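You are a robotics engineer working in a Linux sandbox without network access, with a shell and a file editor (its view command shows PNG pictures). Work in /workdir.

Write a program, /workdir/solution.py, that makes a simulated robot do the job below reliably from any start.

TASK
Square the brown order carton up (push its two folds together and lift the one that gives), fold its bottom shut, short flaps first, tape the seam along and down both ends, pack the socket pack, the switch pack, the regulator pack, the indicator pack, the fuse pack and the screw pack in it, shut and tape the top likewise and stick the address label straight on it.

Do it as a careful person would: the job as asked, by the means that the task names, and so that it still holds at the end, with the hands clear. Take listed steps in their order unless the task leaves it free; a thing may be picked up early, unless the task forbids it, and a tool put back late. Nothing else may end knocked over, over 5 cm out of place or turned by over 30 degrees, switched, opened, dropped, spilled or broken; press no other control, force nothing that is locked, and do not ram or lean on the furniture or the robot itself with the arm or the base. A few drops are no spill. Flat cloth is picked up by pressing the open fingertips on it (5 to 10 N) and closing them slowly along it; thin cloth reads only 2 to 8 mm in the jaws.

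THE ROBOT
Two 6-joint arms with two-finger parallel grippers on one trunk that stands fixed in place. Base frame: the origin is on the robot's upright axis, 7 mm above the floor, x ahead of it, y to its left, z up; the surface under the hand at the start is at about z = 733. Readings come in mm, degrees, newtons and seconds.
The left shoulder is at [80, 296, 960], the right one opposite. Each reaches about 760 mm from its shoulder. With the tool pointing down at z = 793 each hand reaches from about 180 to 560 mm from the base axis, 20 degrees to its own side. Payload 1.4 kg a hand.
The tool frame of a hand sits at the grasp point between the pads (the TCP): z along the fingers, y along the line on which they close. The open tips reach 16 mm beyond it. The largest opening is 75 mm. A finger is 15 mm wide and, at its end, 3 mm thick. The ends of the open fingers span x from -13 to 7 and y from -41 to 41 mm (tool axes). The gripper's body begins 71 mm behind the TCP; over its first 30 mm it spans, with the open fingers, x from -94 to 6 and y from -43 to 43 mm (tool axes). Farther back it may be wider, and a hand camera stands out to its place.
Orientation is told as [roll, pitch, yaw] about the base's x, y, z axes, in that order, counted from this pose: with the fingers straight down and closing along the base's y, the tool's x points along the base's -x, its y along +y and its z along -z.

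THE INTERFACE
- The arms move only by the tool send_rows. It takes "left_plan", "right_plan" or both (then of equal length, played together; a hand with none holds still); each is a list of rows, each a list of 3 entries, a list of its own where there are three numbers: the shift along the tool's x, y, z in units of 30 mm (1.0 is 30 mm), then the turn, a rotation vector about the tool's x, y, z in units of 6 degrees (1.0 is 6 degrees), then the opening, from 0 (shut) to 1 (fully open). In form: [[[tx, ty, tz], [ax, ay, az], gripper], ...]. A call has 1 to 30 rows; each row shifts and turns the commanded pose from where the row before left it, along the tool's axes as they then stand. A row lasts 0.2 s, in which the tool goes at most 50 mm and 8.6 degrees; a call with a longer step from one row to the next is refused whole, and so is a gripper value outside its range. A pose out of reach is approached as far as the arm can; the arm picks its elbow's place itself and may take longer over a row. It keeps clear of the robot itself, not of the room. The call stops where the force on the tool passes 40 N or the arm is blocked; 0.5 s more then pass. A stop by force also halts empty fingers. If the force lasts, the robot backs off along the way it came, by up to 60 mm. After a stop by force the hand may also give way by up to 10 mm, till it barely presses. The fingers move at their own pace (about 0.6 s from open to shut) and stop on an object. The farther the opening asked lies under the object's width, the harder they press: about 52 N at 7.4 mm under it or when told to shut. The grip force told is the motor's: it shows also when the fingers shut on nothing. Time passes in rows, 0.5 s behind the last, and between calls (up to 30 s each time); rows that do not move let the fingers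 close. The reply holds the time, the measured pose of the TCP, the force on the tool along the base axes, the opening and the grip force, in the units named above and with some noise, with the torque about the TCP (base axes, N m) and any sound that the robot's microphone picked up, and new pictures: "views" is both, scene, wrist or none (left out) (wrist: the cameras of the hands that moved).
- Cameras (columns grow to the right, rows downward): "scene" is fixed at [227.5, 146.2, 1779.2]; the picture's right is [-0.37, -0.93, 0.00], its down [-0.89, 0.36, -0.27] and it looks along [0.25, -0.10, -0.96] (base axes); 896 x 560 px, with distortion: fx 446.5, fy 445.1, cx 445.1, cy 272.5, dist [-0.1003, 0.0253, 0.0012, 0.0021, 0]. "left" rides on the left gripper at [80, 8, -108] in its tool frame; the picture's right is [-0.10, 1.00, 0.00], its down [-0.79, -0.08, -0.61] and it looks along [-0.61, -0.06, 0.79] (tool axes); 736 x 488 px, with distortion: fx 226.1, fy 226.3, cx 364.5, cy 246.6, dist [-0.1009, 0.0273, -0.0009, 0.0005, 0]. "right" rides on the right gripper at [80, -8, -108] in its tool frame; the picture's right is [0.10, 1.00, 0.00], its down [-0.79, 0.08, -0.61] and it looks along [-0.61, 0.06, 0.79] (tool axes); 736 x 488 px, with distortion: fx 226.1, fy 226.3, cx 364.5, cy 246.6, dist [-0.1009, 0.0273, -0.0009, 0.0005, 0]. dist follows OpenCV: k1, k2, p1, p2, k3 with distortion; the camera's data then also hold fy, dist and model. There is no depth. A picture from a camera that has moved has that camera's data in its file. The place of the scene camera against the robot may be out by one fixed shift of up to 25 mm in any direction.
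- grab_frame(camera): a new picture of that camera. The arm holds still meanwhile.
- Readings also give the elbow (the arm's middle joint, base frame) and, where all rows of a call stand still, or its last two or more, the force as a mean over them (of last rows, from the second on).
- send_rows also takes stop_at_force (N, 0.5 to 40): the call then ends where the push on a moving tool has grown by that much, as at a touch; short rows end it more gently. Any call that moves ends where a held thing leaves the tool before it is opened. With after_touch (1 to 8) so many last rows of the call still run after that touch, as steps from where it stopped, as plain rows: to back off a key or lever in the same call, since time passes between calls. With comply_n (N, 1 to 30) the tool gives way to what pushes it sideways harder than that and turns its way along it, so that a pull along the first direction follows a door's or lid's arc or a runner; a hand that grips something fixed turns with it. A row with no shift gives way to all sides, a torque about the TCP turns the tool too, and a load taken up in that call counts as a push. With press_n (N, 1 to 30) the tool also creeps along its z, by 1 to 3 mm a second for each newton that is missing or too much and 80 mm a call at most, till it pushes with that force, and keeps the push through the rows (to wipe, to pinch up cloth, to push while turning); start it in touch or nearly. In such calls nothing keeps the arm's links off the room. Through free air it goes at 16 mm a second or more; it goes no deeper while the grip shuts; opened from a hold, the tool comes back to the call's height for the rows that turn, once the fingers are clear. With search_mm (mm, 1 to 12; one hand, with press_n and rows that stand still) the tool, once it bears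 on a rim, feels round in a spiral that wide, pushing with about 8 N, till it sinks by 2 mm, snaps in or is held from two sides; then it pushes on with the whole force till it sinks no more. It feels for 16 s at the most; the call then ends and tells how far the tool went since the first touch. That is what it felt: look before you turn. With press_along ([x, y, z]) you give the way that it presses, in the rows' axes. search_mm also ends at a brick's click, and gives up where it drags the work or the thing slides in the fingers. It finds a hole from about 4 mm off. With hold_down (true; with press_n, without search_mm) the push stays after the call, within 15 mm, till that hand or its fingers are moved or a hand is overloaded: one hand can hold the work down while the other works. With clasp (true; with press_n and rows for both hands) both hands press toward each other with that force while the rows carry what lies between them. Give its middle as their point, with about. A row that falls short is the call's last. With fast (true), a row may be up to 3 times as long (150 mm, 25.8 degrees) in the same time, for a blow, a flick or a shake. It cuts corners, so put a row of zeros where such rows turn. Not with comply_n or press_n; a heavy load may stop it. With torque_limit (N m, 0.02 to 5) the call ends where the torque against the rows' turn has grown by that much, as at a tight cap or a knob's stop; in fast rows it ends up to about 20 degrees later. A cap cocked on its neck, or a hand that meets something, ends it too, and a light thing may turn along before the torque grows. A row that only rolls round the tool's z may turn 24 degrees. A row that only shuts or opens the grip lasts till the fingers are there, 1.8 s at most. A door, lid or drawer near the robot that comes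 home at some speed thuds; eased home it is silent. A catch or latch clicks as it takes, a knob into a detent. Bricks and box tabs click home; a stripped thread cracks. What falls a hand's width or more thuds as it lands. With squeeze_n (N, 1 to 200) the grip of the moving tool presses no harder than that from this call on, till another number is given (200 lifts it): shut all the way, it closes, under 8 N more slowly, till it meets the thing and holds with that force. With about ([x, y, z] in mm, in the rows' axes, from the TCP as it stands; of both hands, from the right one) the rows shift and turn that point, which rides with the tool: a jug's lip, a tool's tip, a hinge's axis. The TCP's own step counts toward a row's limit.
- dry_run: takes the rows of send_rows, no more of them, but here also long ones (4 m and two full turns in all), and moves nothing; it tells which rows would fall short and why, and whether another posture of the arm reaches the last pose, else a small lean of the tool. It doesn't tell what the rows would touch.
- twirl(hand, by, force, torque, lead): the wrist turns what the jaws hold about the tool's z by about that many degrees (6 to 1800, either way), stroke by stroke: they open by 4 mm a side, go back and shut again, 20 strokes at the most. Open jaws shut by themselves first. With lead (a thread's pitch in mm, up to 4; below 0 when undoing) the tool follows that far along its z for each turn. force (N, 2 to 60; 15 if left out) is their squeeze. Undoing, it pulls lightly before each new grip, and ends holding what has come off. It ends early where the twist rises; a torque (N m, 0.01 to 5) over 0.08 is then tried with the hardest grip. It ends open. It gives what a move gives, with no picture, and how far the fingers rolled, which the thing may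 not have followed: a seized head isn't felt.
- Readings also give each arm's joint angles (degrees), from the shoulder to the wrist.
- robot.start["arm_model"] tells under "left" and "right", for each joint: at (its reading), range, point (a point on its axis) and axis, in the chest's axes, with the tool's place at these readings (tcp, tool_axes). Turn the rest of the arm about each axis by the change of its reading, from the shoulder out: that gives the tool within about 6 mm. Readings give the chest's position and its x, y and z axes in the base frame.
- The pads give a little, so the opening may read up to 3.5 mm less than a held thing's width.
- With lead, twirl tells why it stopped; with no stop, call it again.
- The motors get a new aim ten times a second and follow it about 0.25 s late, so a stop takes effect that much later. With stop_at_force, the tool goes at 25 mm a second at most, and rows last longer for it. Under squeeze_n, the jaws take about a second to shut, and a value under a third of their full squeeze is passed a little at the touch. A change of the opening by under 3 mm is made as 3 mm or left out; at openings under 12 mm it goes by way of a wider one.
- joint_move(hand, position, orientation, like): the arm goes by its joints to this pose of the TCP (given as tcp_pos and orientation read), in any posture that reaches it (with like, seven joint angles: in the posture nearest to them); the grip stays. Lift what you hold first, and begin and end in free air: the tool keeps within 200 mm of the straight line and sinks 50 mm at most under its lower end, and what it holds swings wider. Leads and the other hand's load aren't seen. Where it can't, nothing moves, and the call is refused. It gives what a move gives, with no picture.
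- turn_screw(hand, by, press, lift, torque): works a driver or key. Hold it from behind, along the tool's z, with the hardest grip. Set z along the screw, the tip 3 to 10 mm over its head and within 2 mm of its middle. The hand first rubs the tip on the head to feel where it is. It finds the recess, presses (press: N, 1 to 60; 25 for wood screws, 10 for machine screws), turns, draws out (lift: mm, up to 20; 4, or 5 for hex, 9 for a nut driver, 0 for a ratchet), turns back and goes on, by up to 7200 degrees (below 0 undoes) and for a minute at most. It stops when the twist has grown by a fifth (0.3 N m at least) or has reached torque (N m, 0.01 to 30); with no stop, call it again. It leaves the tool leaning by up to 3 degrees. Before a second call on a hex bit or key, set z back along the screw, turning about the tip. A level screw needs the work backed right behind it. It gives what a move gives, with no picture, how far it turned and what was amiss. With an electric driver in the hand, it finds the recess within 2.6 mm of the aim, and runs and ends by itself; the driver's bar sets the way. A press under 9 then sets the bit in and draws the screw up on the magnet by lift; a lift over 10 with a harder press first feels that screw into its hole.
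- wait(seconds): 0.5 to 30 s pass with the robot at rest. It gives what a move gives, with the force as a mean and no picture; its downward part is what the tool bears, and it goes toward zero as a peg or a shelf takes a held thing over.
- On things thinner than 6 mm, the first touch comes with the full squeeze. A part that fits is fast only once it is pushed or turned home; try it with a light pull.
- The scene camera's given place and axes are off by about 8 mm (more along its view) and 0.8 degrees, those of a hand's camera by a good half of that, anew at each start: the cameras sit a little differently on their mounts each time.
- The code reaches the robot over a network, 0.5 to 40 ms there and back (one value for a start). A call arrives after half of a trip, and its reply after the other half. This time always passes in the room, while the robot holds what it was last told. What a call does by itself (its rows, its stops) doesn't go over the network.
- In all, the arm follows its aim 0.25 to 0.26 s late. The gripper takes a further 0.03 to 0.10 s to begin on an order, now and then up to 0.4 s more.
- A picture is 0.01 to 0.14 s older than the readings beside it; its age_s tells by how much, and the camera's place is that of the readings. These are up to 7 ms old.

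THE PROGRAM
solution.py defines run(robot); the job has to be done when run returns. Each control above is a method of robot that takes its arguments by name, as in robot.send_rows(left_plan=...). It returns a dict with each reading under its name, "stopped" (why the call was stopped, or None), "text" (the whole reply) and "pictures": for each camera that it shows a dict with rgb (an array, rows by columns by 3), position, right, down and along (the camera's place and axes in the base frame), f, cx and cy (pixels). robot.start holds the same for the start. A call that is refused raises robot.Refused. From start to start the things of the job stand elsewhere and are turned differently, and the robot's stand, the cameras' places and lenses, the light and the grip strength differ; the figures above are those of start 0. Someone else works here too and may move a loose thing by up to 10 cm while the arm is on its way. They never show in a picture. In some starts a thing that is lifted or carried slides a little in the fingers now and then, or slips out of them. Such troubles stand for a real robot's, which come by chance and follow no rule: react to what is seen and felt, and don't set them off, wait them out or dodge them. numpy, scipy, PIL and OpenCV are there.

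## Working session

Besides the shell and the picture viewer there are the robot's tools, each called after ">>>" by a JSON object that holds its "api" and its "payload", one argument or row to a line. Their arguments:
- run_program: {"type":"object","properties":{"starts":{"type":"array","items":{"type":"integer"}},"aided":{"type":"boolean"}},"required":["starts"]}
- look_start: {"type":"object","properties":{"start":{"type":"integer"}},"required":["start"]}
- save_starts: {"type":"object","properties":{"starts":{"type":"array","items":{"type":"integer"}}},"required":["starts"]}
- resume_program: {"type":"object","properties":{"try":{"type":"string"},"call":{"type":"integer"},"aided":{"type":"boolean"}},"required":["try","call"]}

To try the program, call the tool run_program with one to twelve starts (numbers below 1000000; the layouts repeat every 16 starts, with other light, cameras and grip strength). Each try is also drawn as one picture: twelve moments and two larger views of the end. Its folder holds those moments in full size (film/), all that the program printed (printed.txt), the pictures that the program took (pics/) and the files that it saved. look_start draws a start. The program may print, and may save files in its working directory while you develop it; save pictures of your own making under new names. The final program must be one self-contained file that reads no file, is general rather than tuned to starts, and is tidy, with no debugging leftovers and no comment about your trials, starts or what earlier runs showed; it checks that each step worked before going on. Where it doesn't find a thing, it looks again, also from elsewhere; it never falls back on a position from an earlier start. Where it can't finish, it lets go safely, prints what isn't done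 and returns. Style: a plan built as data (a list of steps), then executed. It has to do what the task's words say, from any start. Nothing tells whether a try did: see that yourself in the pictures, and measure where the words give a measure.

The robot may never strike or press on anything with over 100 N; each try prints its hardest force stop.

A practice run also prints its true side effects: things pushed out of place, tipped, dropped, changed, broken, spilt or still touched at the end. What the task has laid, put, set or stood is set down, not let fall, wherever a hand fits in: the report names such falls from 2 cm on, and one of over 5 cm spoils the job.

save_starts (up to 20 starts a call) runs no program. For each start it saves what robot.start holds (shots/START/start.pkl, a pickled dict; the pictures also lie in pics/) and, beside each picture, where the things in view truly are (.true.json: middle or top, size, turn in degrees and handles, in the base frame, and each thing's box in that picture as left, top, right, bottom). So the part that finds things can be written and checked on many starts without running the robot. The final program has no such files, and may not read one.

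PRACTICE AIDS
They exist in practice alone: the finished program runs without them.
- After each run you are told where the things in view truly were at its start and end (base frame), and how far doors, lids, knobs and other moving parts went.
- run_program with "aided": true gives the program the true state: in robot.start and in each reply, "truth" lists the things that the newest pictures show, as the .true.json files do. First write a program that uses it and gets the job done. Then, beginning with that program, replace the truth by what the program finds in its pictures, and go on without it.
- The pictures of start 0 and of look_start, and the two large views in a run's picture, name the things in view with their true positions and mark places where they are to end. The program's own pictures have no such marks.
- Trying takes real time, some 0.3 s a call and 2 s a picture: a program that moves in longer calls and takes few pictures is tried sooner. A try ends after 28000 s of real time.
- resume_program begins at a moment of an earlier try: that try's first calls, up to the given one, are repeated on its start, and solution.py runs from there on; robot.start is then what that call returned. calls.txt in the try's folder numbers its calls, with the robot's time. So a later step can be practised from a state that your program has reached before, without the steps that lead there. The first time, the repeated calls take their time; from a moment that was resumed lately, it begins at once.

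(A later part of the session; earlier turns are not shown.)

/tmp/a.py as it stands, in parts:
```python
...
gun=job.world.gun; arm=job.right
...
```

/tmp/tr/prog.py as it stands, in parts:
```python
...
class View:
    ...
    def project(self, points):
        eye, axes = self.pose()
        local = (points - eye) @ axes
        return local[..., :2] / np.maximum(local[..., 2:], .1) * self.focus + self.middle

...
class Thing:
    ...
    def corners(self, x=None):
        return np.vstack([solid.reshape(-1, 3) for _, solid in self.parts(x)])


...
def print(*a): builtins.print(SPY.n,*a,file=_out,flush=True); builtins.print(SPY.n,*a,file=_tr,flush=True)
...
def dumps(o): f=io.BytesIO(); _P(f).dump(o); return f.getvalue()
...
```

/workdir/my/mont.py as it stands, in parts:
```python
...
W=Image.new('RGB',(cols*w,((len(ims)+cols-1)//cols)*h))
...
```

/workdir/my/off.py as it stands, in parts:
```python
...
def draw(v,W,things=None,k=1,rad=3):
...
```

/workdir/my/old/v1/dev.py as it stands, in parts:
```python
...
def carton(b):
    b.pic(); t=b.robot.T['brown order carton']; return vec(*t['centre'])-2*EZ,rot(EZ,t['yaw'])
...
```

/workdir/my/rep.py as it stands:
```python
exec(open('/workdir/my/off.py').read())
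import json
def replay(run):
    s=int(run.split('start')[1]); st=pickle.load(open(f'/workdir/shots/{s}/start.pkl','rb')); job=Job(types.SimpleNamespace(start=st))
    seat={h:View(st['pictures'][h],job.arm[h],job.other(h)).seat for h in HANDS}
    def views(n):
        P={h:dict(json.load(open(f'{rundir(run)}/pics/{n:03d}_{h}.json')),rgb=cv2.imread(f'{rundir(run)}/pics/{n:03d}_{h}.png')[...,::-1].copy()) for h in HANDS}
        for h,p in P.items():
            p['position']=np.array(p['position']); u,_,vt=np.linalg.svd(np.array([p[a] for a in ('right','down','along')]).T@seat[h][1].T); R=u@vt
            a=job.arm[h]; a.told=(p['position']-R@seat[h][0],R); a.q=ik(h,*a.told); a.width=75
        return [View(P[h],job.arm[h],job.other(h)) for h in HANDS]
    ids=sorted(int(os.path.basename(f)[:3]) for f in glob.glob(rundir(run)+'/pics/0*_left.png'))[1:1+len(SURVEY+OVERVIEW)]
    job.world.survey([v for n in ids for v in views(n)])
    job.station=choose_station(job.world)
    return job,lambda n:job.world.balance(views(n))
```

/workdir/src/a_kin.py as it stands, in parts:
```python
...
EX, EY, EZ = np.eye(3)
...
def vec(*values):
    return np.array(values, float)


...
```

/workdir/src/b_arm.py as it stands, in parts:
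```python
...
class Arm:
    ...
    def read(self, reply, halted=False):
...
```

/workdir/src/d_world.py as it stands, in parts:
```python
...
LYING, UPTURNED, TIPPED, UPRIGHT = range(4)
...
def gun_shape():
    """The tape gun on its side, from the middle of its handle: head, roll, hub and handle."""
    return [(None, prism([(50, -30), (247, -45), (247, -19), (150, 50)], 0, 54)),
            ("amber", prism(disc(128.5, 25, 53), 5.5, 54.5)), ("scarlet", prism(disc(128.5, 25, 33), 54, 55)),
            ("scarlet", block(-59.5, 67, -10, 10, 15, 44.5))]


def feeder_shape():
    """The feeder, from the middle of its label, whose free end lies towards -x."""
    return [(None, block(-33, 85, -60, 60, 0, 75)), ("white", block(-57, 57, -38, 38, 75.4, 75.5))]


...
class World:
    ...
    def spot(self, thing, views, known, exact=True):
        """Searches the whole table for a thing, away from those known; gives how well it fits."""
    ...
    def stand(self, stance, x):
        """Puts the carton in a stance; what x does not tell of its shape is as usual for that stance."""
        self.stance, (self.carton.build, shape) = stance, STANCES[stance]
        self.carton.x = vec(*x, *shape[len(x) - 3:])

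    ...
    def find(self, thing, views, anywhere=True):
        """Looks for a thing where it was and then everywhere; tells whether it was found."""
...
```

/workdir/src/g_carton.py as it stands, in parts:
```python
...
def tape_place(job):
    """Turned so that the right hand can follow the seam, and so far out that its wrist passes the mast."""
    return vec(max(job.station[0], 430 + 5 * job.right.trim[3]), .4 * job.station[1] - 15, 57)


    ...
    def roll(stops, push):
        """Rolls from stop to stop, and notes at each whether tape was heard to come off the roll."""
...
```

```bash
cd /workdir && cp my/old/final126.py solution.py; for s in 273 282 283; do echo "-- $s"; sed -n '/== 11/,$p' runs/127_start$s/out.txt | cut -c1-150; sed -n '/== 11/,$p' runs/127_start$s/trace.txt | grep -E "gun rows|nose" | (head -12; echo ...; tail -8) | cut -c1-170; done
```

```text
-- 273
218 == 11 tape the bottom seam t531 real 578
223    took tape gun miss [-0 -0 -0] width 21.8 held err [-3 4 0]
231    shut [-1 -1 -1] lw87 bb90 lb92 rb91 fb90
288   >> ['heard: snap']
289    tape 18 5 True
294    down [4 -2 4] held err [2 4 1]
299 == end t665 real 751
223      gun rows 6 w 21.8 f 55.1 at [482 -511 809] x [-15 -99 -0] z [0 -0 100] F [-1 -0 -4] q [-21 45 80 48 107 -105]
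225      gun rows 13 w 21.8 f 54.9 at [600 -407 1011] x [-15 -93 -34] z [-66 -16 73] F [-1 2 -5] q [-11 25 76 38 89 -82]
225      nose 13.0 4.0 lw87 bb53 lb92 fb53
226      gun rows 2 w 21.8 f 54.9 at [620 -368 1026] x [-10 -87 -48] z [-72 -27 64] F [-2 0 -5] q [-9 25 75 35 84 -75]
226      nose 15.0 5.0 lw87 bb53 lb92 fb53
227      gun rows 2 w 21.8 f 55.1 at [637 -327 1043] x [-5 -81 -59] z [-75 -36 55] F [-0 0 -4] q [-6 26 73 32 79 -68]
227      nose 17.0 7.0 lw87 bb53 lb92 fb53
228      gun rows 13 w 21.8 f 54.8 at [614 -64 1173] x [14 -7 -99] z [-49 -87 -1] F [-4 -1 -6] q [12 27 65 14 47 -25]
229      gun rows 1 w 21.8 f 54.7 at [614 -64 1173] x [14 -7 -99] z [-49 -87 -1] F [-3 -0 -6] q [12 27 65 14 47 -25]
232      gun rows 6 w 21.8 f 55.2 at [589 -48 1113] x [16 -9 -98] z [-49 -87 -0] F [4 1 -4] q [14 20 87 -4 49 -25]
233      gun rows 4 w 21.8 f 55.2 at [575 -40 1116] x [14 -8 -99] z [-49 -87 -0] F [3 1 -3] q [16 17 90 -4 50 -23]
234      gun rows 3 w 21.8 f 54.8 at [573 -40 1118] x [16 -8 -98] z [-49 -87 -1] F [6 -1 -2] q [16 17 91 -5 50 -24]
...
-- 282
240 == 11 tape the bottom seam t559 real 606
245    took tape gun miss [-1 -0 -2] width 21.9 held err [1 2 -3]
254    shut [-4 2 -1] lw87 bb90 lb92 rb93 fb90
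311   >> ['heard: snap']
312    tape 18 4 True
317    down [-8 -1 4] held err [1 2 4]
322 == end t687 real 783
245      gun rows 5 w 21.9 f 55.2 at [429 -378 801] x [-68 -74 2] z [2 0 100] F [-1 -0 -5] q [-6 46 83 67 101 -55]
247      gun rows 6 w 21.9 f 55.1 at [478 -345 882] x [-69 -70 -21] z [-20 -10 97] F [3 -0 -4] q [-4 39 74 71 94 -51]
247      nose 6.0 1.0 lw87 bb53 lb92 fb53
248      gun rows 2 w 21.9 f 54.9 at [504 -320 891] x [-67 -66 -34] z [-32 -17 93] F [0 0 -4] q [-2 38 74 66 89 -48]
248      nose 8.0 3.0 lw87 bb53 lb92 fb53
249      gun rows 2 w 21.9 f 54.6 at [529 -296 907] x [-61 -63 -48] z [-42 -25 87] F [0 0 -5] q [-1 36 74 60 84 -46]
249      nose 10.0 1.0 lw87 bb53 lb92 fb53
250      gun rows 2 w 21.9 f 54.9 at [552 -268 928] x [-55 -58 -60] z [-52 -33 79] F [5 0 -4] q [0 35 74 55 79 -43]
250      nose 12.0 3.0 lw87 bb53 lb92 rb93
251      gun rows 14 w 21.9 f 55.2 at [583 -81 1152] x [10 -8 -99] z [-55 -83 1] F [2 0 -3] q [10 24 74 17 46 -25]
252      gun rows 1 w 21.9 f 54.4 at [583 -81 1152] x [10 -8 -99] z [-55 -84 1] F [2 0 -4] q [10 24 74 16 46 -25]
255      gun rows 7 w 21.9 f 54.7 at [556 -65 1102] x [13 -9 -99] z [-55 -83 1] F [4 -1 -3] q [13 19 95 -1 49 -24]
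...
-- 283
187 == 11 tape the bottom seam t473 real 524
192    took tape gun miss [-1 1 -1] width 21.8 held err [1 2 -1]
197    shut [-2 -0 -2] lw87 bb90 lb91 rb94 fb90
254   >> ['heard: snap']
255    tape 18 4 True
260    down [2 3 -0] held err [2 3 -2]
265 == end t603 real 693
192      gun rows 6 w 21.8 f 55.0 at [394 -272 818] x [36 -93 0] z [0 0 100] F [-0 -0 -5] q [14 21 117 40 106 -98]
193      gun rows 30 w 21.8 f 55.6 at [619 -68 1155] x [13 -16 -98] z [-52 -85 7] F [-3 -0 -5] q [12 32 58 24 50 -29]
194      gun rows 2 w 21.8 f 55.0 at [618 -59 1180] x [14 -6 -99] z [-48 -88 -1] F [-0 -1 -4] q [12 34 53 22 46 -24]
195      gun rows 1 w 21.8 f 55.3 at [619 -59 1180] x [14 -6 -99] z [-48 -88 -1] F [-2 -0 -5] q [12 34 54 22 46 -24]
198      gun rows 7 w 21.8 f 54.9 at [595 -43 1119] x [15 -8 -98] z [-49 -87 -0] F [5 1 -3] q [14 25 82 -0 48 -23]
199      gun rows 4 w 21.8 f 54.8 at [580 -35 1120] x [14 -8 -99] z [-48 -88 -0] F [6 1 -3] q [15 23 85 -2 49 -22]
200      gun rows 3 w 21.8 f 54.8 at [579 -35 1122] x [16 -8 -98] z [-49 -87 -1] F [7 -2 -4] q [15 22 86 -2 49 -22]
201      gun rows 2 w 21.8 f 55.5 at [577 -38 1124] x [15 -9 -98] z [-49 -87 0] F [6 -1 -5] q [15 22 86 -1 49 -23]
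202      gun rows 2 w 21.8 f 55.0 at [577 -38 1129] x [15 -9 -98] z [-49 -87 0] F [2 -4 -7] q [15 22 85 1 49 -23]
203      gun rows 2 w 21.8 f 54.6 at [576 -36 1135] x [15 -10 -98] z [-49 -87 1] F [4 -3 -5] q [15 21 83 3 50 -23]
204      gun rows 2 w 21.8 f 55.0 at [576 -36 1141] x [16 -10 -98] z [-49 -87 1] F [4 -4 -7] q [16 21 82 4 50 -23]
205      gun rows 2 w 21.8 f 55.1 at [574 -34 1149] x [16 -10 -98] z [-49 -87 1] F [3 -2 -5] q [16 21 80 6 50 -24]
...
```

>>> {"api": "save_starts", "payload": {
  "starts": [273,282]
}}

```text
shots/273: start.pkl, pics/000_scene.true.json, pics/000_right.true.json, pics/000_left.true.json
shots/282: start.pkl, pics/000_scene.true.json, pics/000_right.true.json, pics/000_left.true.json
```

```bash
cd /workdir && sed -n '/^class Thing/,$p' src/c_see.py | grep -v "^$" | sed -n 1,175p; cat my/off.py | head -30; sed -n '/^def tug/,/^def stow/p' src/f_things.py | head -60
```

```text
class Thing:
    """Something made of coloured prisms. On the table, x is its place, its turn and whatever else shapes it;
    in a hand, x is how far it has slid and turned between the jaws."""
    def __init__(self, name, world, build, x=NOTHING, weight=(0, NOTHING), bulk=()):
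        self.name, self.world, self.build, self.x = name, world, build, np.array(x, float)
        self.weight, self.bulk = weight, np.array(bulk, float)
        self.holder = self.grasp = self.source = None
    def seat(self, x=None):
        """The tool's pose in the thing's own axes."""
        x = self.x if x is None else x
        return Way(self.grasp.p + self.grasp.R @ (x[0], 0, x[1]), self.grasp.R @ rot(EY, x[2]))
    def pose(self, x=None):
        if self.holder is None:
            return self.world.pose(self.x if x is None else x)
        (p, R), seat = self.holder.place(self.holder.q), self.seat(x)
        return p - R @ seat.R.T @ seat.p, R @ seat.R.T
    def parts(self, x=None):
        x = self.x if x is None else x
        origin, axes = self.pose(x)
        return [(colour, origin + solid @ axes.T) for colour, solid in self.build(*x[3:])]
    def corners(self, x=None):
        return np.vstack([solid.reshape(-1, 3) for _, solid in self.parts(x)])
def outline(solid, eye):
    """The pairs of corners that bound a prism as seen from the eye, each pair in the same sense."""
    normals, offsets = faces(solid)
    front, n = normals @ eye > offsets, solid.shape[1]
    rays = solid.reshape(-1, 3) - eye
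    return [(a, b) if cross(rays[a], rays[b]) @ rays.mean(0) < 0 else (b, a) for i in range(n)
            for a, b, other in ((i, (i + 1) % n, n), (n + i, n + (i + 1) % n, n + 1), (i, n + i, (i - 1) % n))
            if front[i] != front[other]]
def edges(view, thing, things, radius):
    """Where the thing's outline truly runs: the two corners of each edge and a ray that touches it.
    Also gives the number of outline points that were in sight."""
    eye, found, first, tried = view.pose()[0], [np.zeros((0, 5))], 0, 0
    parts = thing.parts()
    hiding = [faces(solid) for other in things if other is not thing for _, solid in other.parts()]
    for colour, solid in parts:
        corners, start = solid.reshape(-1, 3), first
        first += len(corners)
        spots = [(i, j, t) for i, j in outline(solid, eye) for length in [norm(corners[i] - corners[j])] if length > 8
                 for t in np.linspace(0, 1, int(length / (5 + length / 30)) + 2)[1:-1]]
        if not colour or not spots:
            continue
        i, j, t = map(np.array, zip(*spots))
        along = corners[j] - corners[i]
        points = corners[i] + t[:, None] * along
        outward = np.cross(along, points - eye)
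        outward *= (np.sign(((points - corners.mean(0)) * outward).sum(1)) / np.linalg.norm(outward, axis=1))[:, None]
        pixels = view.project(points)
        keep = lookup(view.free, pixels[None])[0] > .5
        if not keep.any():
            continue
        for planes in hiding + [faces(other) for shade, other in parts if shade and other is not solid]:
            keep &= ~pierced(planes, eye, points + 2 * outward - eye)
        tried += keep.sum()
        normals = (view.project(points + along * 1e-3) - pixels)[:, ::-1] * (1, -1)
        normals *= (np.sign(((view.project(points + outward) - pixels) * normals).sum(1))
                    / (np.linalg.norm(normals, axis=1) + 1e-12))[:, None]
        scale = np.clip(np.linalg.norm(points - eye, axis=1, keepdims=True) / 226, .25, 1)
        good, true = crossings(view, colour, pixels, normals, round(radius / scale.mean()))
        found.append(np.column_stack([start + i, start + j, scale * view.rays(true)])[keep & good])
    found = np.vstack(found)
    return (found[:, 0].astype(int), found[:, 1].astype(int), found[:, 2:]), tried
def crossings(view, colour, pixels, normals, radius):
    """Along each normal: whether the colour gives way to something grey, and exactly where."""
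    steps = np.arange(-radius - 4, radius + 4.1, .5)
    lines = pixels[:, None] + steps[:, None] * normals[:, None]
    total = np.cumsum(lookup(view.mask[colour], lines), 1)
    drop = (2 * total[:, 8:-8] - total[:, 2:-14] - total[:, 14:-2]) / 6 * (1 - .004 * abs(steps[8:-8]))
    near = np.take_along_axis(lines, (drop.argmax(1)[:, None] + np.arange(1, 16))[..., None], 1)
    shades = lookup(view.rgb, near) / view.grey
    inside, outside = shades[:, :3].mean(1), shades[:, -3:].mean(1) + 1e-6
    good = (drop.max(1) > (.08 if colour == "white" else .7)) & (lookup(view.free, near).min(1) > .5)
    telling = inside - outside
    telling -= .95 * outside * ((telling * outside).sum(1) / (outside ** 2).sum(1))[:, None]
    share = np.einsum("nkc,nc->nk", shades[:, 2:-2] - outside[:, None], telling)
    share = np.clip(share / (((inside - outside) * telling).sum(1)[:, None] + 1e-9), 0, 1)
    return good & (outside.min(1) > .68 * outside.max(1)), near[:, 2] + normals * (share.sum(1)[:, None] / 2 - .25)
def misses(pose, corners, match):
    """How far the matched rays pass outside their edges: in pixels or, from close by, in millimetres."""
    (eye, axes), (i, j, rays) = pose, match
    normals = np.cross(corners[i] - eye, corners[j] - eye)
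    return 226 * (normals * (rays @ axes.T)).sum(1) / np.linalg.norm(normals, axis=1)
def refine(thing, views, things, radii=(8, 4, 3), spread=vec(15, 15, 10)):
    """Fits the thing to its outlines; gives the share of the outline that agrees."""
    start = thing.x.copy()
    for radius in radii:
        found = [(view.pose(), *edges(view, thing, things, radius)) for view in views]
        def residuals(x):
            corners = thing.corners(x)
            return np.concatenate([misses(pose, corners, match) for pose, match, _ in found])
        thing.x, r = solve(residuals, thing.x, spread, max(.8, radius / 5), centre=start)
    return float(np.exp(-r * r / 3).sum() / (15 + sum(tried for *_, tried in found)))
def cover(thing, views, colour, steps):
    """Shifts, turns and folds a large thing until it covers the most of its colour and the least else."""
    worth = [cv2.resize(2 * view.mask[colour].astype(np.float32) - view.free, None, fx=.25, fy=.25,
                        interpolation=cv2.INTER_AREA) / 255 for view in views]
    start = thing.x.copy()
    def score(x):
        solids, total = np.array([solid.reshape(-1, 3) for _, solid in thing.parts(x)]), 0
        for view, chart in zip(views, worth):
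            shadow = np.zeros(chart.shape, np.uint8)
            for pixels in np.clip(4 * view.project(solids) - 6, -1e4, 1e4).astype(np.int32):
                cv2.fillConvexPoly(shadow, cv2.convexHull(pixels), 1, shift=4)
            total += chart[shadow > 0].sum()
        return total - 15 * (abs(x - start) / steps).sum()
    best = score(start)
    for scale in (1, 1, 1, 1, 1, .5, .5, .5, .25, .25, .12):
        for step in scale * np.vstack([sign * np.diag(steps)[steps > 1] for sign in (1, -1)]):
            value = score(thing.x + step)
            if value > best:
                best, thing.x = value, thing.x + step
    return best
CELL = 4
GRID = np.stack(np.meshgrid(np.arange(40, 960, CELL), np.arange(-840, 960, CELL), 0, indexing="ij"), -1)[:, :, 0]
def paint(chart, points, value, origin=GRID[0, 0]):
    """Fills the hull of some points on a chart of the table."""
    cells = (points.reshape(-1, 3) - origin)[:, 1::-1] / CELL
    cv2.fillConvexPoly(chart, cv2.convexHull((16 * cells).astype(np.int32)), value, shift=4)
def gaps(shapes):
    """A function that tells how far points lie from the nearest of these shapes, seen from above."""
    chart = np.ones(GRID.shape[:2], np.uint8)
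    for shape in shapes:
        paint(chart, shape, 0)
    chart = CELL * cv2.distanceTransform(chart, cv2.DIST_L2, 5)
    def gap(points):
        cells = np.clip(np.rint((points - GRID[0, 0])[..., :2] / CELL).astype(int), 0, np.array(chart.shape) - 1)
        return chart[cells[..., 0], cells[..., 1]]
    return gap
def overhead(views, colour, z):
    """For each cell of a level plane, the share of the views that show the colour there."""
    seen, count, points = 0, .02, (GRID + z * EZ).astype(np.float32)
    for view in views:
        pixels, sight = view.project(points), view.pose()[0] - points
        weight = np.maximum(sight[..., 2], 0) ** 2 / np.einsum("ijk,ijk->ij", sight, sight)
        seen, count = seen + weight * lookup(view.mask[colour], pixels), count + weight * lookup(view.free, pixels)
    return (seen / count).astype(np.float32)
def search(thing, views, layers, yaws, allowed, count=3):
    """The places and turns at which the thing best matches the views, seen at a height for each colour."""
    charts = {colour: overhead(views, colour, z) for colour, z in layers.items()}
    charts = {colour: np.maximum(chart, np.percentile(chart, 70)) for colour, chart in charts.items()}
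    parts, scores = thing.build(*thing.x[3:]), []
    half = int(max(np.linalg.norm(solid[..., :2], axis=-1).max() for _, solid in parts) / CELL) + 5
    for yaw in yaws:
        score = 0
        for colour, chart in charts.items():
            inside, whole = np.zeros((2, 2 * half + 1, 2 * half + 1), np.uint8)
            for shade, solid in parts:
                for image, value in ((whole, 1), (inside, int(shade == colour))):
                    paint(image, solid @ rot(EZ, yaw).T, value, -half * CELL)
            around = cv2.dilate(whole, cv2.getStructuringElement(cv2.MORPH_ELLIPSE, (7, 7))) - inside
            score = score + cv2.filter2D(chart, -1, inside / inside.sum() - around / around.sum())
        scores.append(score * allowed)
    best, turn, places = np.max(scores, 0), np.argmax(scores, 0), []
    for _ in range(count):
        cell = np.unravel_index(best.argmax(), best.shape)
        places.append((float(best[cell]), vec(*GRID[cell][:2], yaws[turn[cell]])))
        best[np.linalg.norm(GRID - GRID[cell], axis=-1) < 30] = 0
    return [place for score, place in places if score >= .6 * places[0][0]]
def landmark(views, colour):
    """A small patch of one colour that many views agree on: its place, and each view's ray to it."""
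    blobs = []
    for view in views:
        count, labels, stats, middles = cv2.connectedComponentsWithStats(view.mask[colour])
        cut = np.unique(labels[cv2.erode(view.free, np.ones((5, 5)), borderValue=0) < 1])
        eye, axes = view.pose()
        for k in range(1, count):
            ray = view.rays(middles[k])
            far = (eye[2] - 760) / max(-(axes @ ray)[2], .02)
            if k not in cut and stats[k, 4] > 40 and 25 < far * math.sqrt(stats[k, 4] * ray[2] ** 3) / 226 < 130:
                blobs.append((view, ray, eye, axes @ ray, eye + far * axes @ ray))
    options = [(point, [(view, ray) for view, ray, eye, way, _ in blobs if unit(point - eye) @ way > cs(10)[0]])
               for *_, point in blobs]
    return max(options, key=lambda option: len({id(view) for view, _ in option[1]}), default=(NOTHING, []))
"""offline loader"""
import pickle,glob,sys,time,os
sys.path.insert(0,'/workdir/my'); os.makedirs('/tmp/off',exist_ok=True); os.chdir('/tmp/off')
for f in sorted(glob.glob('/workdir/src/*.py'))+['/workdir/my/dev.py']: exec(compile(open(f).read(),f,'exec'))
from builtins import print
SPY=types.SimpleNamespace(n=0,last={})
def rundir(r): return glob.glob(f'/workdir/runs/{r}')[0]
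def log(r): return pickle.load(open(rundir(r)+'/log.pkl','rb'))
def shot(r,n):
    """job, views of the pictures taken at call n"""
    S=log(r)['shots']; k=[e['n'] for e in S].index(n); e=S[k]; job=loads(e['job']); SPY.last={'truth':list(e['truth'].values())}
    ids=sorted({os.path.basename(f).split('_')[0] for f in glob.glob(rundir(r)+'/pics/*.png')},key=int)[-len(S):]
    V=[View(dict(p,rgb=cv2.imread(f'{rundir(r)}/pics/{ids[k]}_{h}.png')[...,::-1].copy()),job.arm[h],job.other(h)) for h,p in e['pictures'].items()]
    return job,job.world.balance(V) if job.world.grey else V
def load(s):
    L=pickle.load(open(glob.glob(f'/workdir/runs/{"059" if s<8 else "060"}_start{s}/log.pkl')[0],'rb')); T={t['name']:t for e in L for t in e['r'].get('truth',[])}
    A={h:Arm(h,L[0]['r']) for h in HANDS}; V=[]
    for e in L:
        if 'left' not in e['r'].get('pictures',{}): continue
        for h,a in A.items(): a.sent=e['arms'][h]['sent']; a.read(e['r'])
        for h,o in zip(HANDS,HANDS[::-1]): V.append(View(e['r']['pictures'][h],A[h],A[o]))
    return A,V,T
def draw(v,W,things=None,k=1,rad=3):
    i=cv2.resize(v.rgb,None,fx=k,fy=k,interpolation=cv2.INTER_CUBIC); eye=v.pose()[0]
    for t in things or W.things:
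        for c,sd in t.parts():
            C=sd.reshape(-1,3)
            for a,b in outline(sd,eye):
                P=(v.project(np.linspace(C[a],C[b],8))+.5)*k-.5; P=P[abs(P).max(1)<3000]
                if len(P)>1: cv2.polylines(i,[(P*16).astype(np.int32)],False,(0,255,255),1,cv2.LINE_AA,4)
def tug(job, pack, push, pitches):
    """Pulls a pack nearer with a finger's pad on its top; tells whether it came along."""
    (*sides, height), (middle, axes), line = size_of(pack), pack.pose(), from_shoulder(pack)
    beside = 1 / max(abs(unit(line) @ axes)[:2] / (vec(*sides) / 2 + 6))
    pulls = free_pulls(job, pack)
    if not pulls:
        raise Trouble(f"the {pack.name} is hemmed in")

    def stroke(pull, pitch, roll):
        """Flat fingers bear with a pad only when they are open, the lower one beside the pack."""
        R, (c, s) = aim(bearing(line), pitch, roll), cs(pitch)
        grip = (height - 6) / c if pitch < 50 else 0
        spot = middle + (height + 2) * EZ + ((grip * s - beside) * unit(line) if grip else 6 * unit(pull))
        top = Way(spot, R, TIP + np.sign(R[2, 1]) * grip / 2 * EY, grip)
        drag = push * (unit(pull) / 3 - EZ)
        return [top.but(40 * EZ - 30 * unit(line)), top.but(10 * EZ), top, top.but(force=-push * EZ),
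                top.but(pull / 8, force=drag), top.but(pull, force=drag), top.but(pull), top.but(pull + 45 * EZ)]

    ways = job.easiest("left", stroke, [(pull, pitch, roll) for pull in pulls[:15] for pitch in pitches
                                        for roll in ((90, -90) if pitch < 80 else (0,))], enough=12)
    if min(map(job.left.slack, ways)) < -10:
        raise Trouble(f"the {pack.name} is out of reach")
    job.approach(pack, left=ways[0].but(grip=75))
    ways = [way.but(pack.pose()[0] - middle) for way in ways]
    job.travel(left=ways[0])
    job.move(10, left=ways[1:])
    pack.x[:2] += (ways[-1].point - ways[2].point)[:2]
    job.jaws("left", 75)
    job.find(pack, job.views("left"))
    return norm(pack.pose()[0] - middle) > 15


def draw_in(job, pack):
    if not any(tug(job, pack, *manner) for manner in ((3.5, (80, 75, 60, 50, 38, 32)), (5, (38, 32, 60)), (6, (32, 38, 75)))):
        raise Trouble(f"the {pack.name} does not come along")


def shift(job, pack):
    """Takes a pack to a free place beside the work; tells whether the hand could do that."""
    grasps = usable(job, "left", pack, pack_grasps(pack, (85, 70, 58, 48, 100, 112), (90, -90, 0, 180))
                    + pack_grasps(pack, (70, 58, 48), skews=(12, -12)))
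    for grasp, x in removals(job, "left", pack, grasps, next_grasps(pack), (-90, 90, 0, 180), 28):
        print('  stage', pack.name, pack.x, x)  #DEV
        take(job, "left", pack, grasp, PACK_SQUEEZE)
        put(job, pack, x)
        return True
    return False


def make_room(job, pack):
    """Takes away one of the packs that hem this one in."""
    gap = gaps([pack.corners()])
    near = {other: gap(other.corners()).min() for other in job.world.things[3:] if other is not pack}
    if not any(shift(job, other) for other in sorted(near, key=near.get) if near[other] < 70):
        raise Trouble(f"the {pack.name} is hemmed in")


def ready(job, pack):
    """Sees to it that the pack lies beside the work, where the hand can take it for packing."""
    for _ in range(7):
```

```bash
cd /workdir && sed -n '/^class Way/,/^class Arm/p' src/b_arm.py | grep -v "^$" | head -60; grep -nE -A12 "^def (aim|tool|balls|gaps|first_good)\b" src/a_kin.py src/b_arm.py | cut -d- -f3- | grep -v "^$" | head -90; grep -nE "^(Q_LOW|Q_MAX|TIP|PAD|TIP_BALLS|CAMERA)" src/*.py
```

```text
class Way:
    """A goal for a hand: its point `at` lies on `point` and pushes there with `force`."""
    def __init__(self, point, R, at=NOTHING, grip=None, force=NOTHING):
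        self.point, self.R, self.at, self.grip, self.force = point, R, at, grip, force
        self.p = point - R @ at
    def but(self, shift=NOTHING, **changes):
        return Way(**{**dict(point=self.point + shift, R=self.R, at=self.at, grip=self.grip, force=self.force),
                      **changes})
    def on(self, origin, axes):
        """The same goal, taken as given in a thing's own axes, for that thing at this pose."""
        return Way(origin + axes @ self.point, axes @ self.R, self.at, self.grip, axes @ self.force)
    def toward(self, other, t):
        start = self.p + self.R @ other.at
        return Way(start + (other.point - start) * t, from_rotvec(rotvec(other.R @ self.R.T) * t) @ self.R,
                   other.at, other.grip, self.force + (other.force - self.force) * t)
def listed(route):
    return route if isinstance(route, list) else [route]
class Arm:
src/a_kin.py:74:def tool(z, x):
    """Tool axes with the fingers along z and the camera on the side of x."""
    z = unit(z)
    y = unit(cross(z, x))
    return np.array([cross(y, z), y, z]).T
src/a_kin.py:81:def aim(azimuth, pitch, roll=0):
    """Tool axes with the fingers pitched below a compass direction, camera underneath."""
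    e, (c, s) = heading(azimuth), cs(pitch)
    return tool(e * c - EZ * s, -e * s - EZ * c) @ rot(EZ, roll)
def rectangle(x0, x1, y0, y1):
    return np.array([(x0, y0), (x1, y0), (x1, y1), (x0, y1)], float)
def disc(x, y, radius, sides=20):
    return np.array([vec(x, y) + radius * vec(*cs(360 * i / sides)) for i in range(sides)])
src/a_kin.py:123:def first_good(rated, enough):
    """Of pairs of a rating and a choice, the first that is good enough, or else the best."""
    best = (-np.inf, None)
    for pair in rated:
        best = max(best, pair, key=lambda entry: entry[0])
        if best[0] >= enough:
            break
    return best
def solve(residuals, x, spread, noise, rounds=3, centre=None):
    """Robust Gauss-Newton fit, each parameter tied to its centre with the given spread."""
    x = np.array(x, float)
src/b_arm.py:23:def balls(hand, q, width=0):
    """Balls that fill the fingers, the gripper's body, the wrist, the forearm and the upper arm."""
    p, R, (_, root, elbow, cuff, wrist, _), axes = chain(hand, q)
    finger = FINGER + (0, width / 2, 0, 0)
    local = np.vstack([np.hstack([finger, finger * (1, -1, 1, 1)]).reshape(-1, 4), PALM])
    arm = [(*wrist, 31), (*(wrist + 62 * SIDE[hand] * axes[4]), 34), (*cuff, 42)]
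    arm += [(*(cuff + (elbow - cuff) * t), 38) for t in (.25, .5, .75)]
    arm += [(*(elbow + (root - elbow) * t), 55) for t in (0, .2, .4, .6, .8)]
    return np.vstack([np.column_stack([p + local[:, :3] @ R.T, local[:, 3]]), arm])
def apart(a, b):
    """The least gap between two sets of balls."""
src/a_kin.py:147:Q_LOW = vec(-148, -88, 22, -88, 4, -118)
src/a_kin.py:148:Q_MAX = vec(173, 118, 175, 88, 178, 118)
src/a_kin.py:150:TIP = vec(0, 0, 15)
src/a_kin.py:151:PAD = vec(5, 0, 15)
src/a_kin.py:152:CAMERA = vec(80, 0, -108)
src/b_arm.py:15:TIP_BALLS, WRIST_BALL = 4, 2 * len(FINGER) + len(PALM)
```

```bash
cd /workdir && python3 - <<'E'
import re
p='src/d_world.py'; s=open(p).read()
s=s.replace('''def feeder_shape():''','''def overturned_gun():
    """The tape gun on its other side, where its grey plate hides much of the roll."""
    return [(colour, (solid * (1, -1, -1) + 55 * EZ)[::-1, ::-1]) for colour, solid in gun_shape() if np.ptp(solid[..., 2]) > 1]


def feeder_shape():''')
open(p,'w').write(s)
E
grep -n -A6 "^def prism\|^def faces" src/a_kin.py; sed -n 30,45p my/off.py
cat > my/fl1.py <<'E'
exec(open('/workdir/my/rep.py').read())
run,ids=sys.argv[1],list(map(int,sys.argv[2:]))
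job,views=replay(run); W=job.world; V=[v for n in ids for v in views(n)]
W.stand(UPTURNED,vec(*tape_place(job),90,90,90,80,80)); W.find(W.carton,V)
for t in W.packs: W.find(t,V)
for b in (gun_shape,overturned_gun):
    W.gun.build=b; print(b.__name__,'%.2f'%W.spot(W.gun,V,W.things),W.gun.x)
print('board',W.board.x,'carton',W.carton.x,'level',W.level)
pickle.dump(dumps(job.world),open('/tmp/fl_%s.pkl'%run[-3:],'wb'))
ims=[]
for v in V:
    c=v.project(W.gun.corners().mean(0)).astype(int)
    if 0<c[0]<736 and 0<c[1]<488:
        i=draw(v,W,[W.gun,W.board],2); i=cv2.copyMakeBorder(i,200,200,200,200,0); ims.append(i[2*c[1]+30:2*c[1]+370,2*c[0]+30:2*c[0]+370])
ims=(ims+[np.zeros_like(ims[0])]*8)[:8]
cv2.imwrite('/tmp/fl_%s.png'%run[-3:],np.vstack([np.hstack(ims[:4]),np.hstack(ims[4:])])[...,::-1])
E
export OMP_NUM_THREADS=1; (timeout 300 python3 my/fl1.py 126_start273 441 443 445 447 & timeout 300 python3 my/fl1.py 126_start282 279 281 283 285; wait) 2>&1 | tail -20; python3 my/mont.py my/m2.png 1 1360 /tmp/fl_273.png /tmp/fl_282.png
```

```text
95:def prism(outline, low, high):
96-    """Corners of a convex prism: the lower ring, then the upper."""
97-    return np.array([[(*corner, z) for corner in outline] for z in (low, high)], float)
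98-
99-
100-def block(x0, x1, y0, y1, z0=0, z1=1):
101-    return prism(rectangle(x0, x1, y0, y1), z0, z1)
--
104:def faces(solid):
105-    """Outward normals and offsets of a prism's sides, bottom and top."""
106-    low, high = solid
107-    sides = np.cross(np.roll(low, -1, 0) - low, high - low)
108-    end = cross(low[1] - low[0], low[2] - low[1])
109-    normals, points = np.vstack([sides, end, end]), np.vstack([low, low[0], high[0]])
110-    outward = np.sign(((points - solid.mean((0, 1))) * normals).sum(1))
                if len(P)>1: cv2.polylines(i,[(P*16).astype(np.int32)],False,(0,255,255),1,cv2.LINE_AA,4)
        if rad:
            for r in edges(v,t,W.things,rad)[0][2]: cv2.circle(i,tuple(((r[:2]/r[2]*v.focus+v.middle+.5)*k).astype(int).tolist()),2,(255,0,255),-1)
    return i
def show(ims,cols=2):
    ims=list(ims); ims+=[0*ims[0]]*(-len(ims)%cols); cv2.imwrite('/workdir/my/m.png',np.vstack([np.hstack(ims[i:i+cols]) for i in range(0,len(ims),cols)])[...,::-1])
def mockjob(L):
    job=Job(types.SimpleNamespace(start=pickle.load(open(f'/workdir/shots/{L}/start.pkl','rb')))); W=job.world
    W.level,X,tr,W.board.x,W.corner=pickle.load(open(f'/tmp/cal{L}.pkl','rb'))
    for t,x in zip(W.things,X): t.x=x
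    for a,x in zip(W.arms.values(),tr): a.trim=x
    job.station=choose_station(W); return job
def freefit(v,W):
    p0,R0=v.pose(); best=(-1,)
    things=[t for t in W.things if not t.holder]; C=[t.corners() for t in things]
    for s in ((0,0,0),(12,0,0),(12,0,-12),(0,0,-12),(22,0,-5)):
   see socket [532 453 -71] d [199 269 -121] 0.69  
   see switch [528 573 -60] d [36 276 -75] 0.74  
   see regulator [388 514 -58] d [-284 443 5] 0.62  
   see indicator [580 301 -94] d [-29 33 -99] 0.56  
   see fuse [449 429 18] d [-249 91 25] 0.64  
   see screw [368 419 -69] d [-318 444 -124] 0.68  
gun_shape 0.24 [600 -214 -46]
overturned_gun 0.35 [612 -207 150]
board [754 -33 0] carton [456 -10 57 90 90 90 80 80] level 747.9595385872374
   see socket [439 615 -49] d [-163 342 -27] 0.67  
   see switch [542 455 -72] d [132 166 -90] 0.73  
   see regulator [380 407 -73] d [-326 141 -153] 0.66  
   see indicator [507 560 -58] d [10 204 -47] 0.68  
   see fuse [392 545 35] d [-305 421 53] 0.68  
   see screw [440 473 -66] d [-263 134 -126] 0.65  
gun_shape 0.28 [730 -73 -106]
overturned_gun 0.41 [740 -75 -87]
board [773 18 0] carton [435 -11 57 89 90 90 80 80] level 739.125391689856
```

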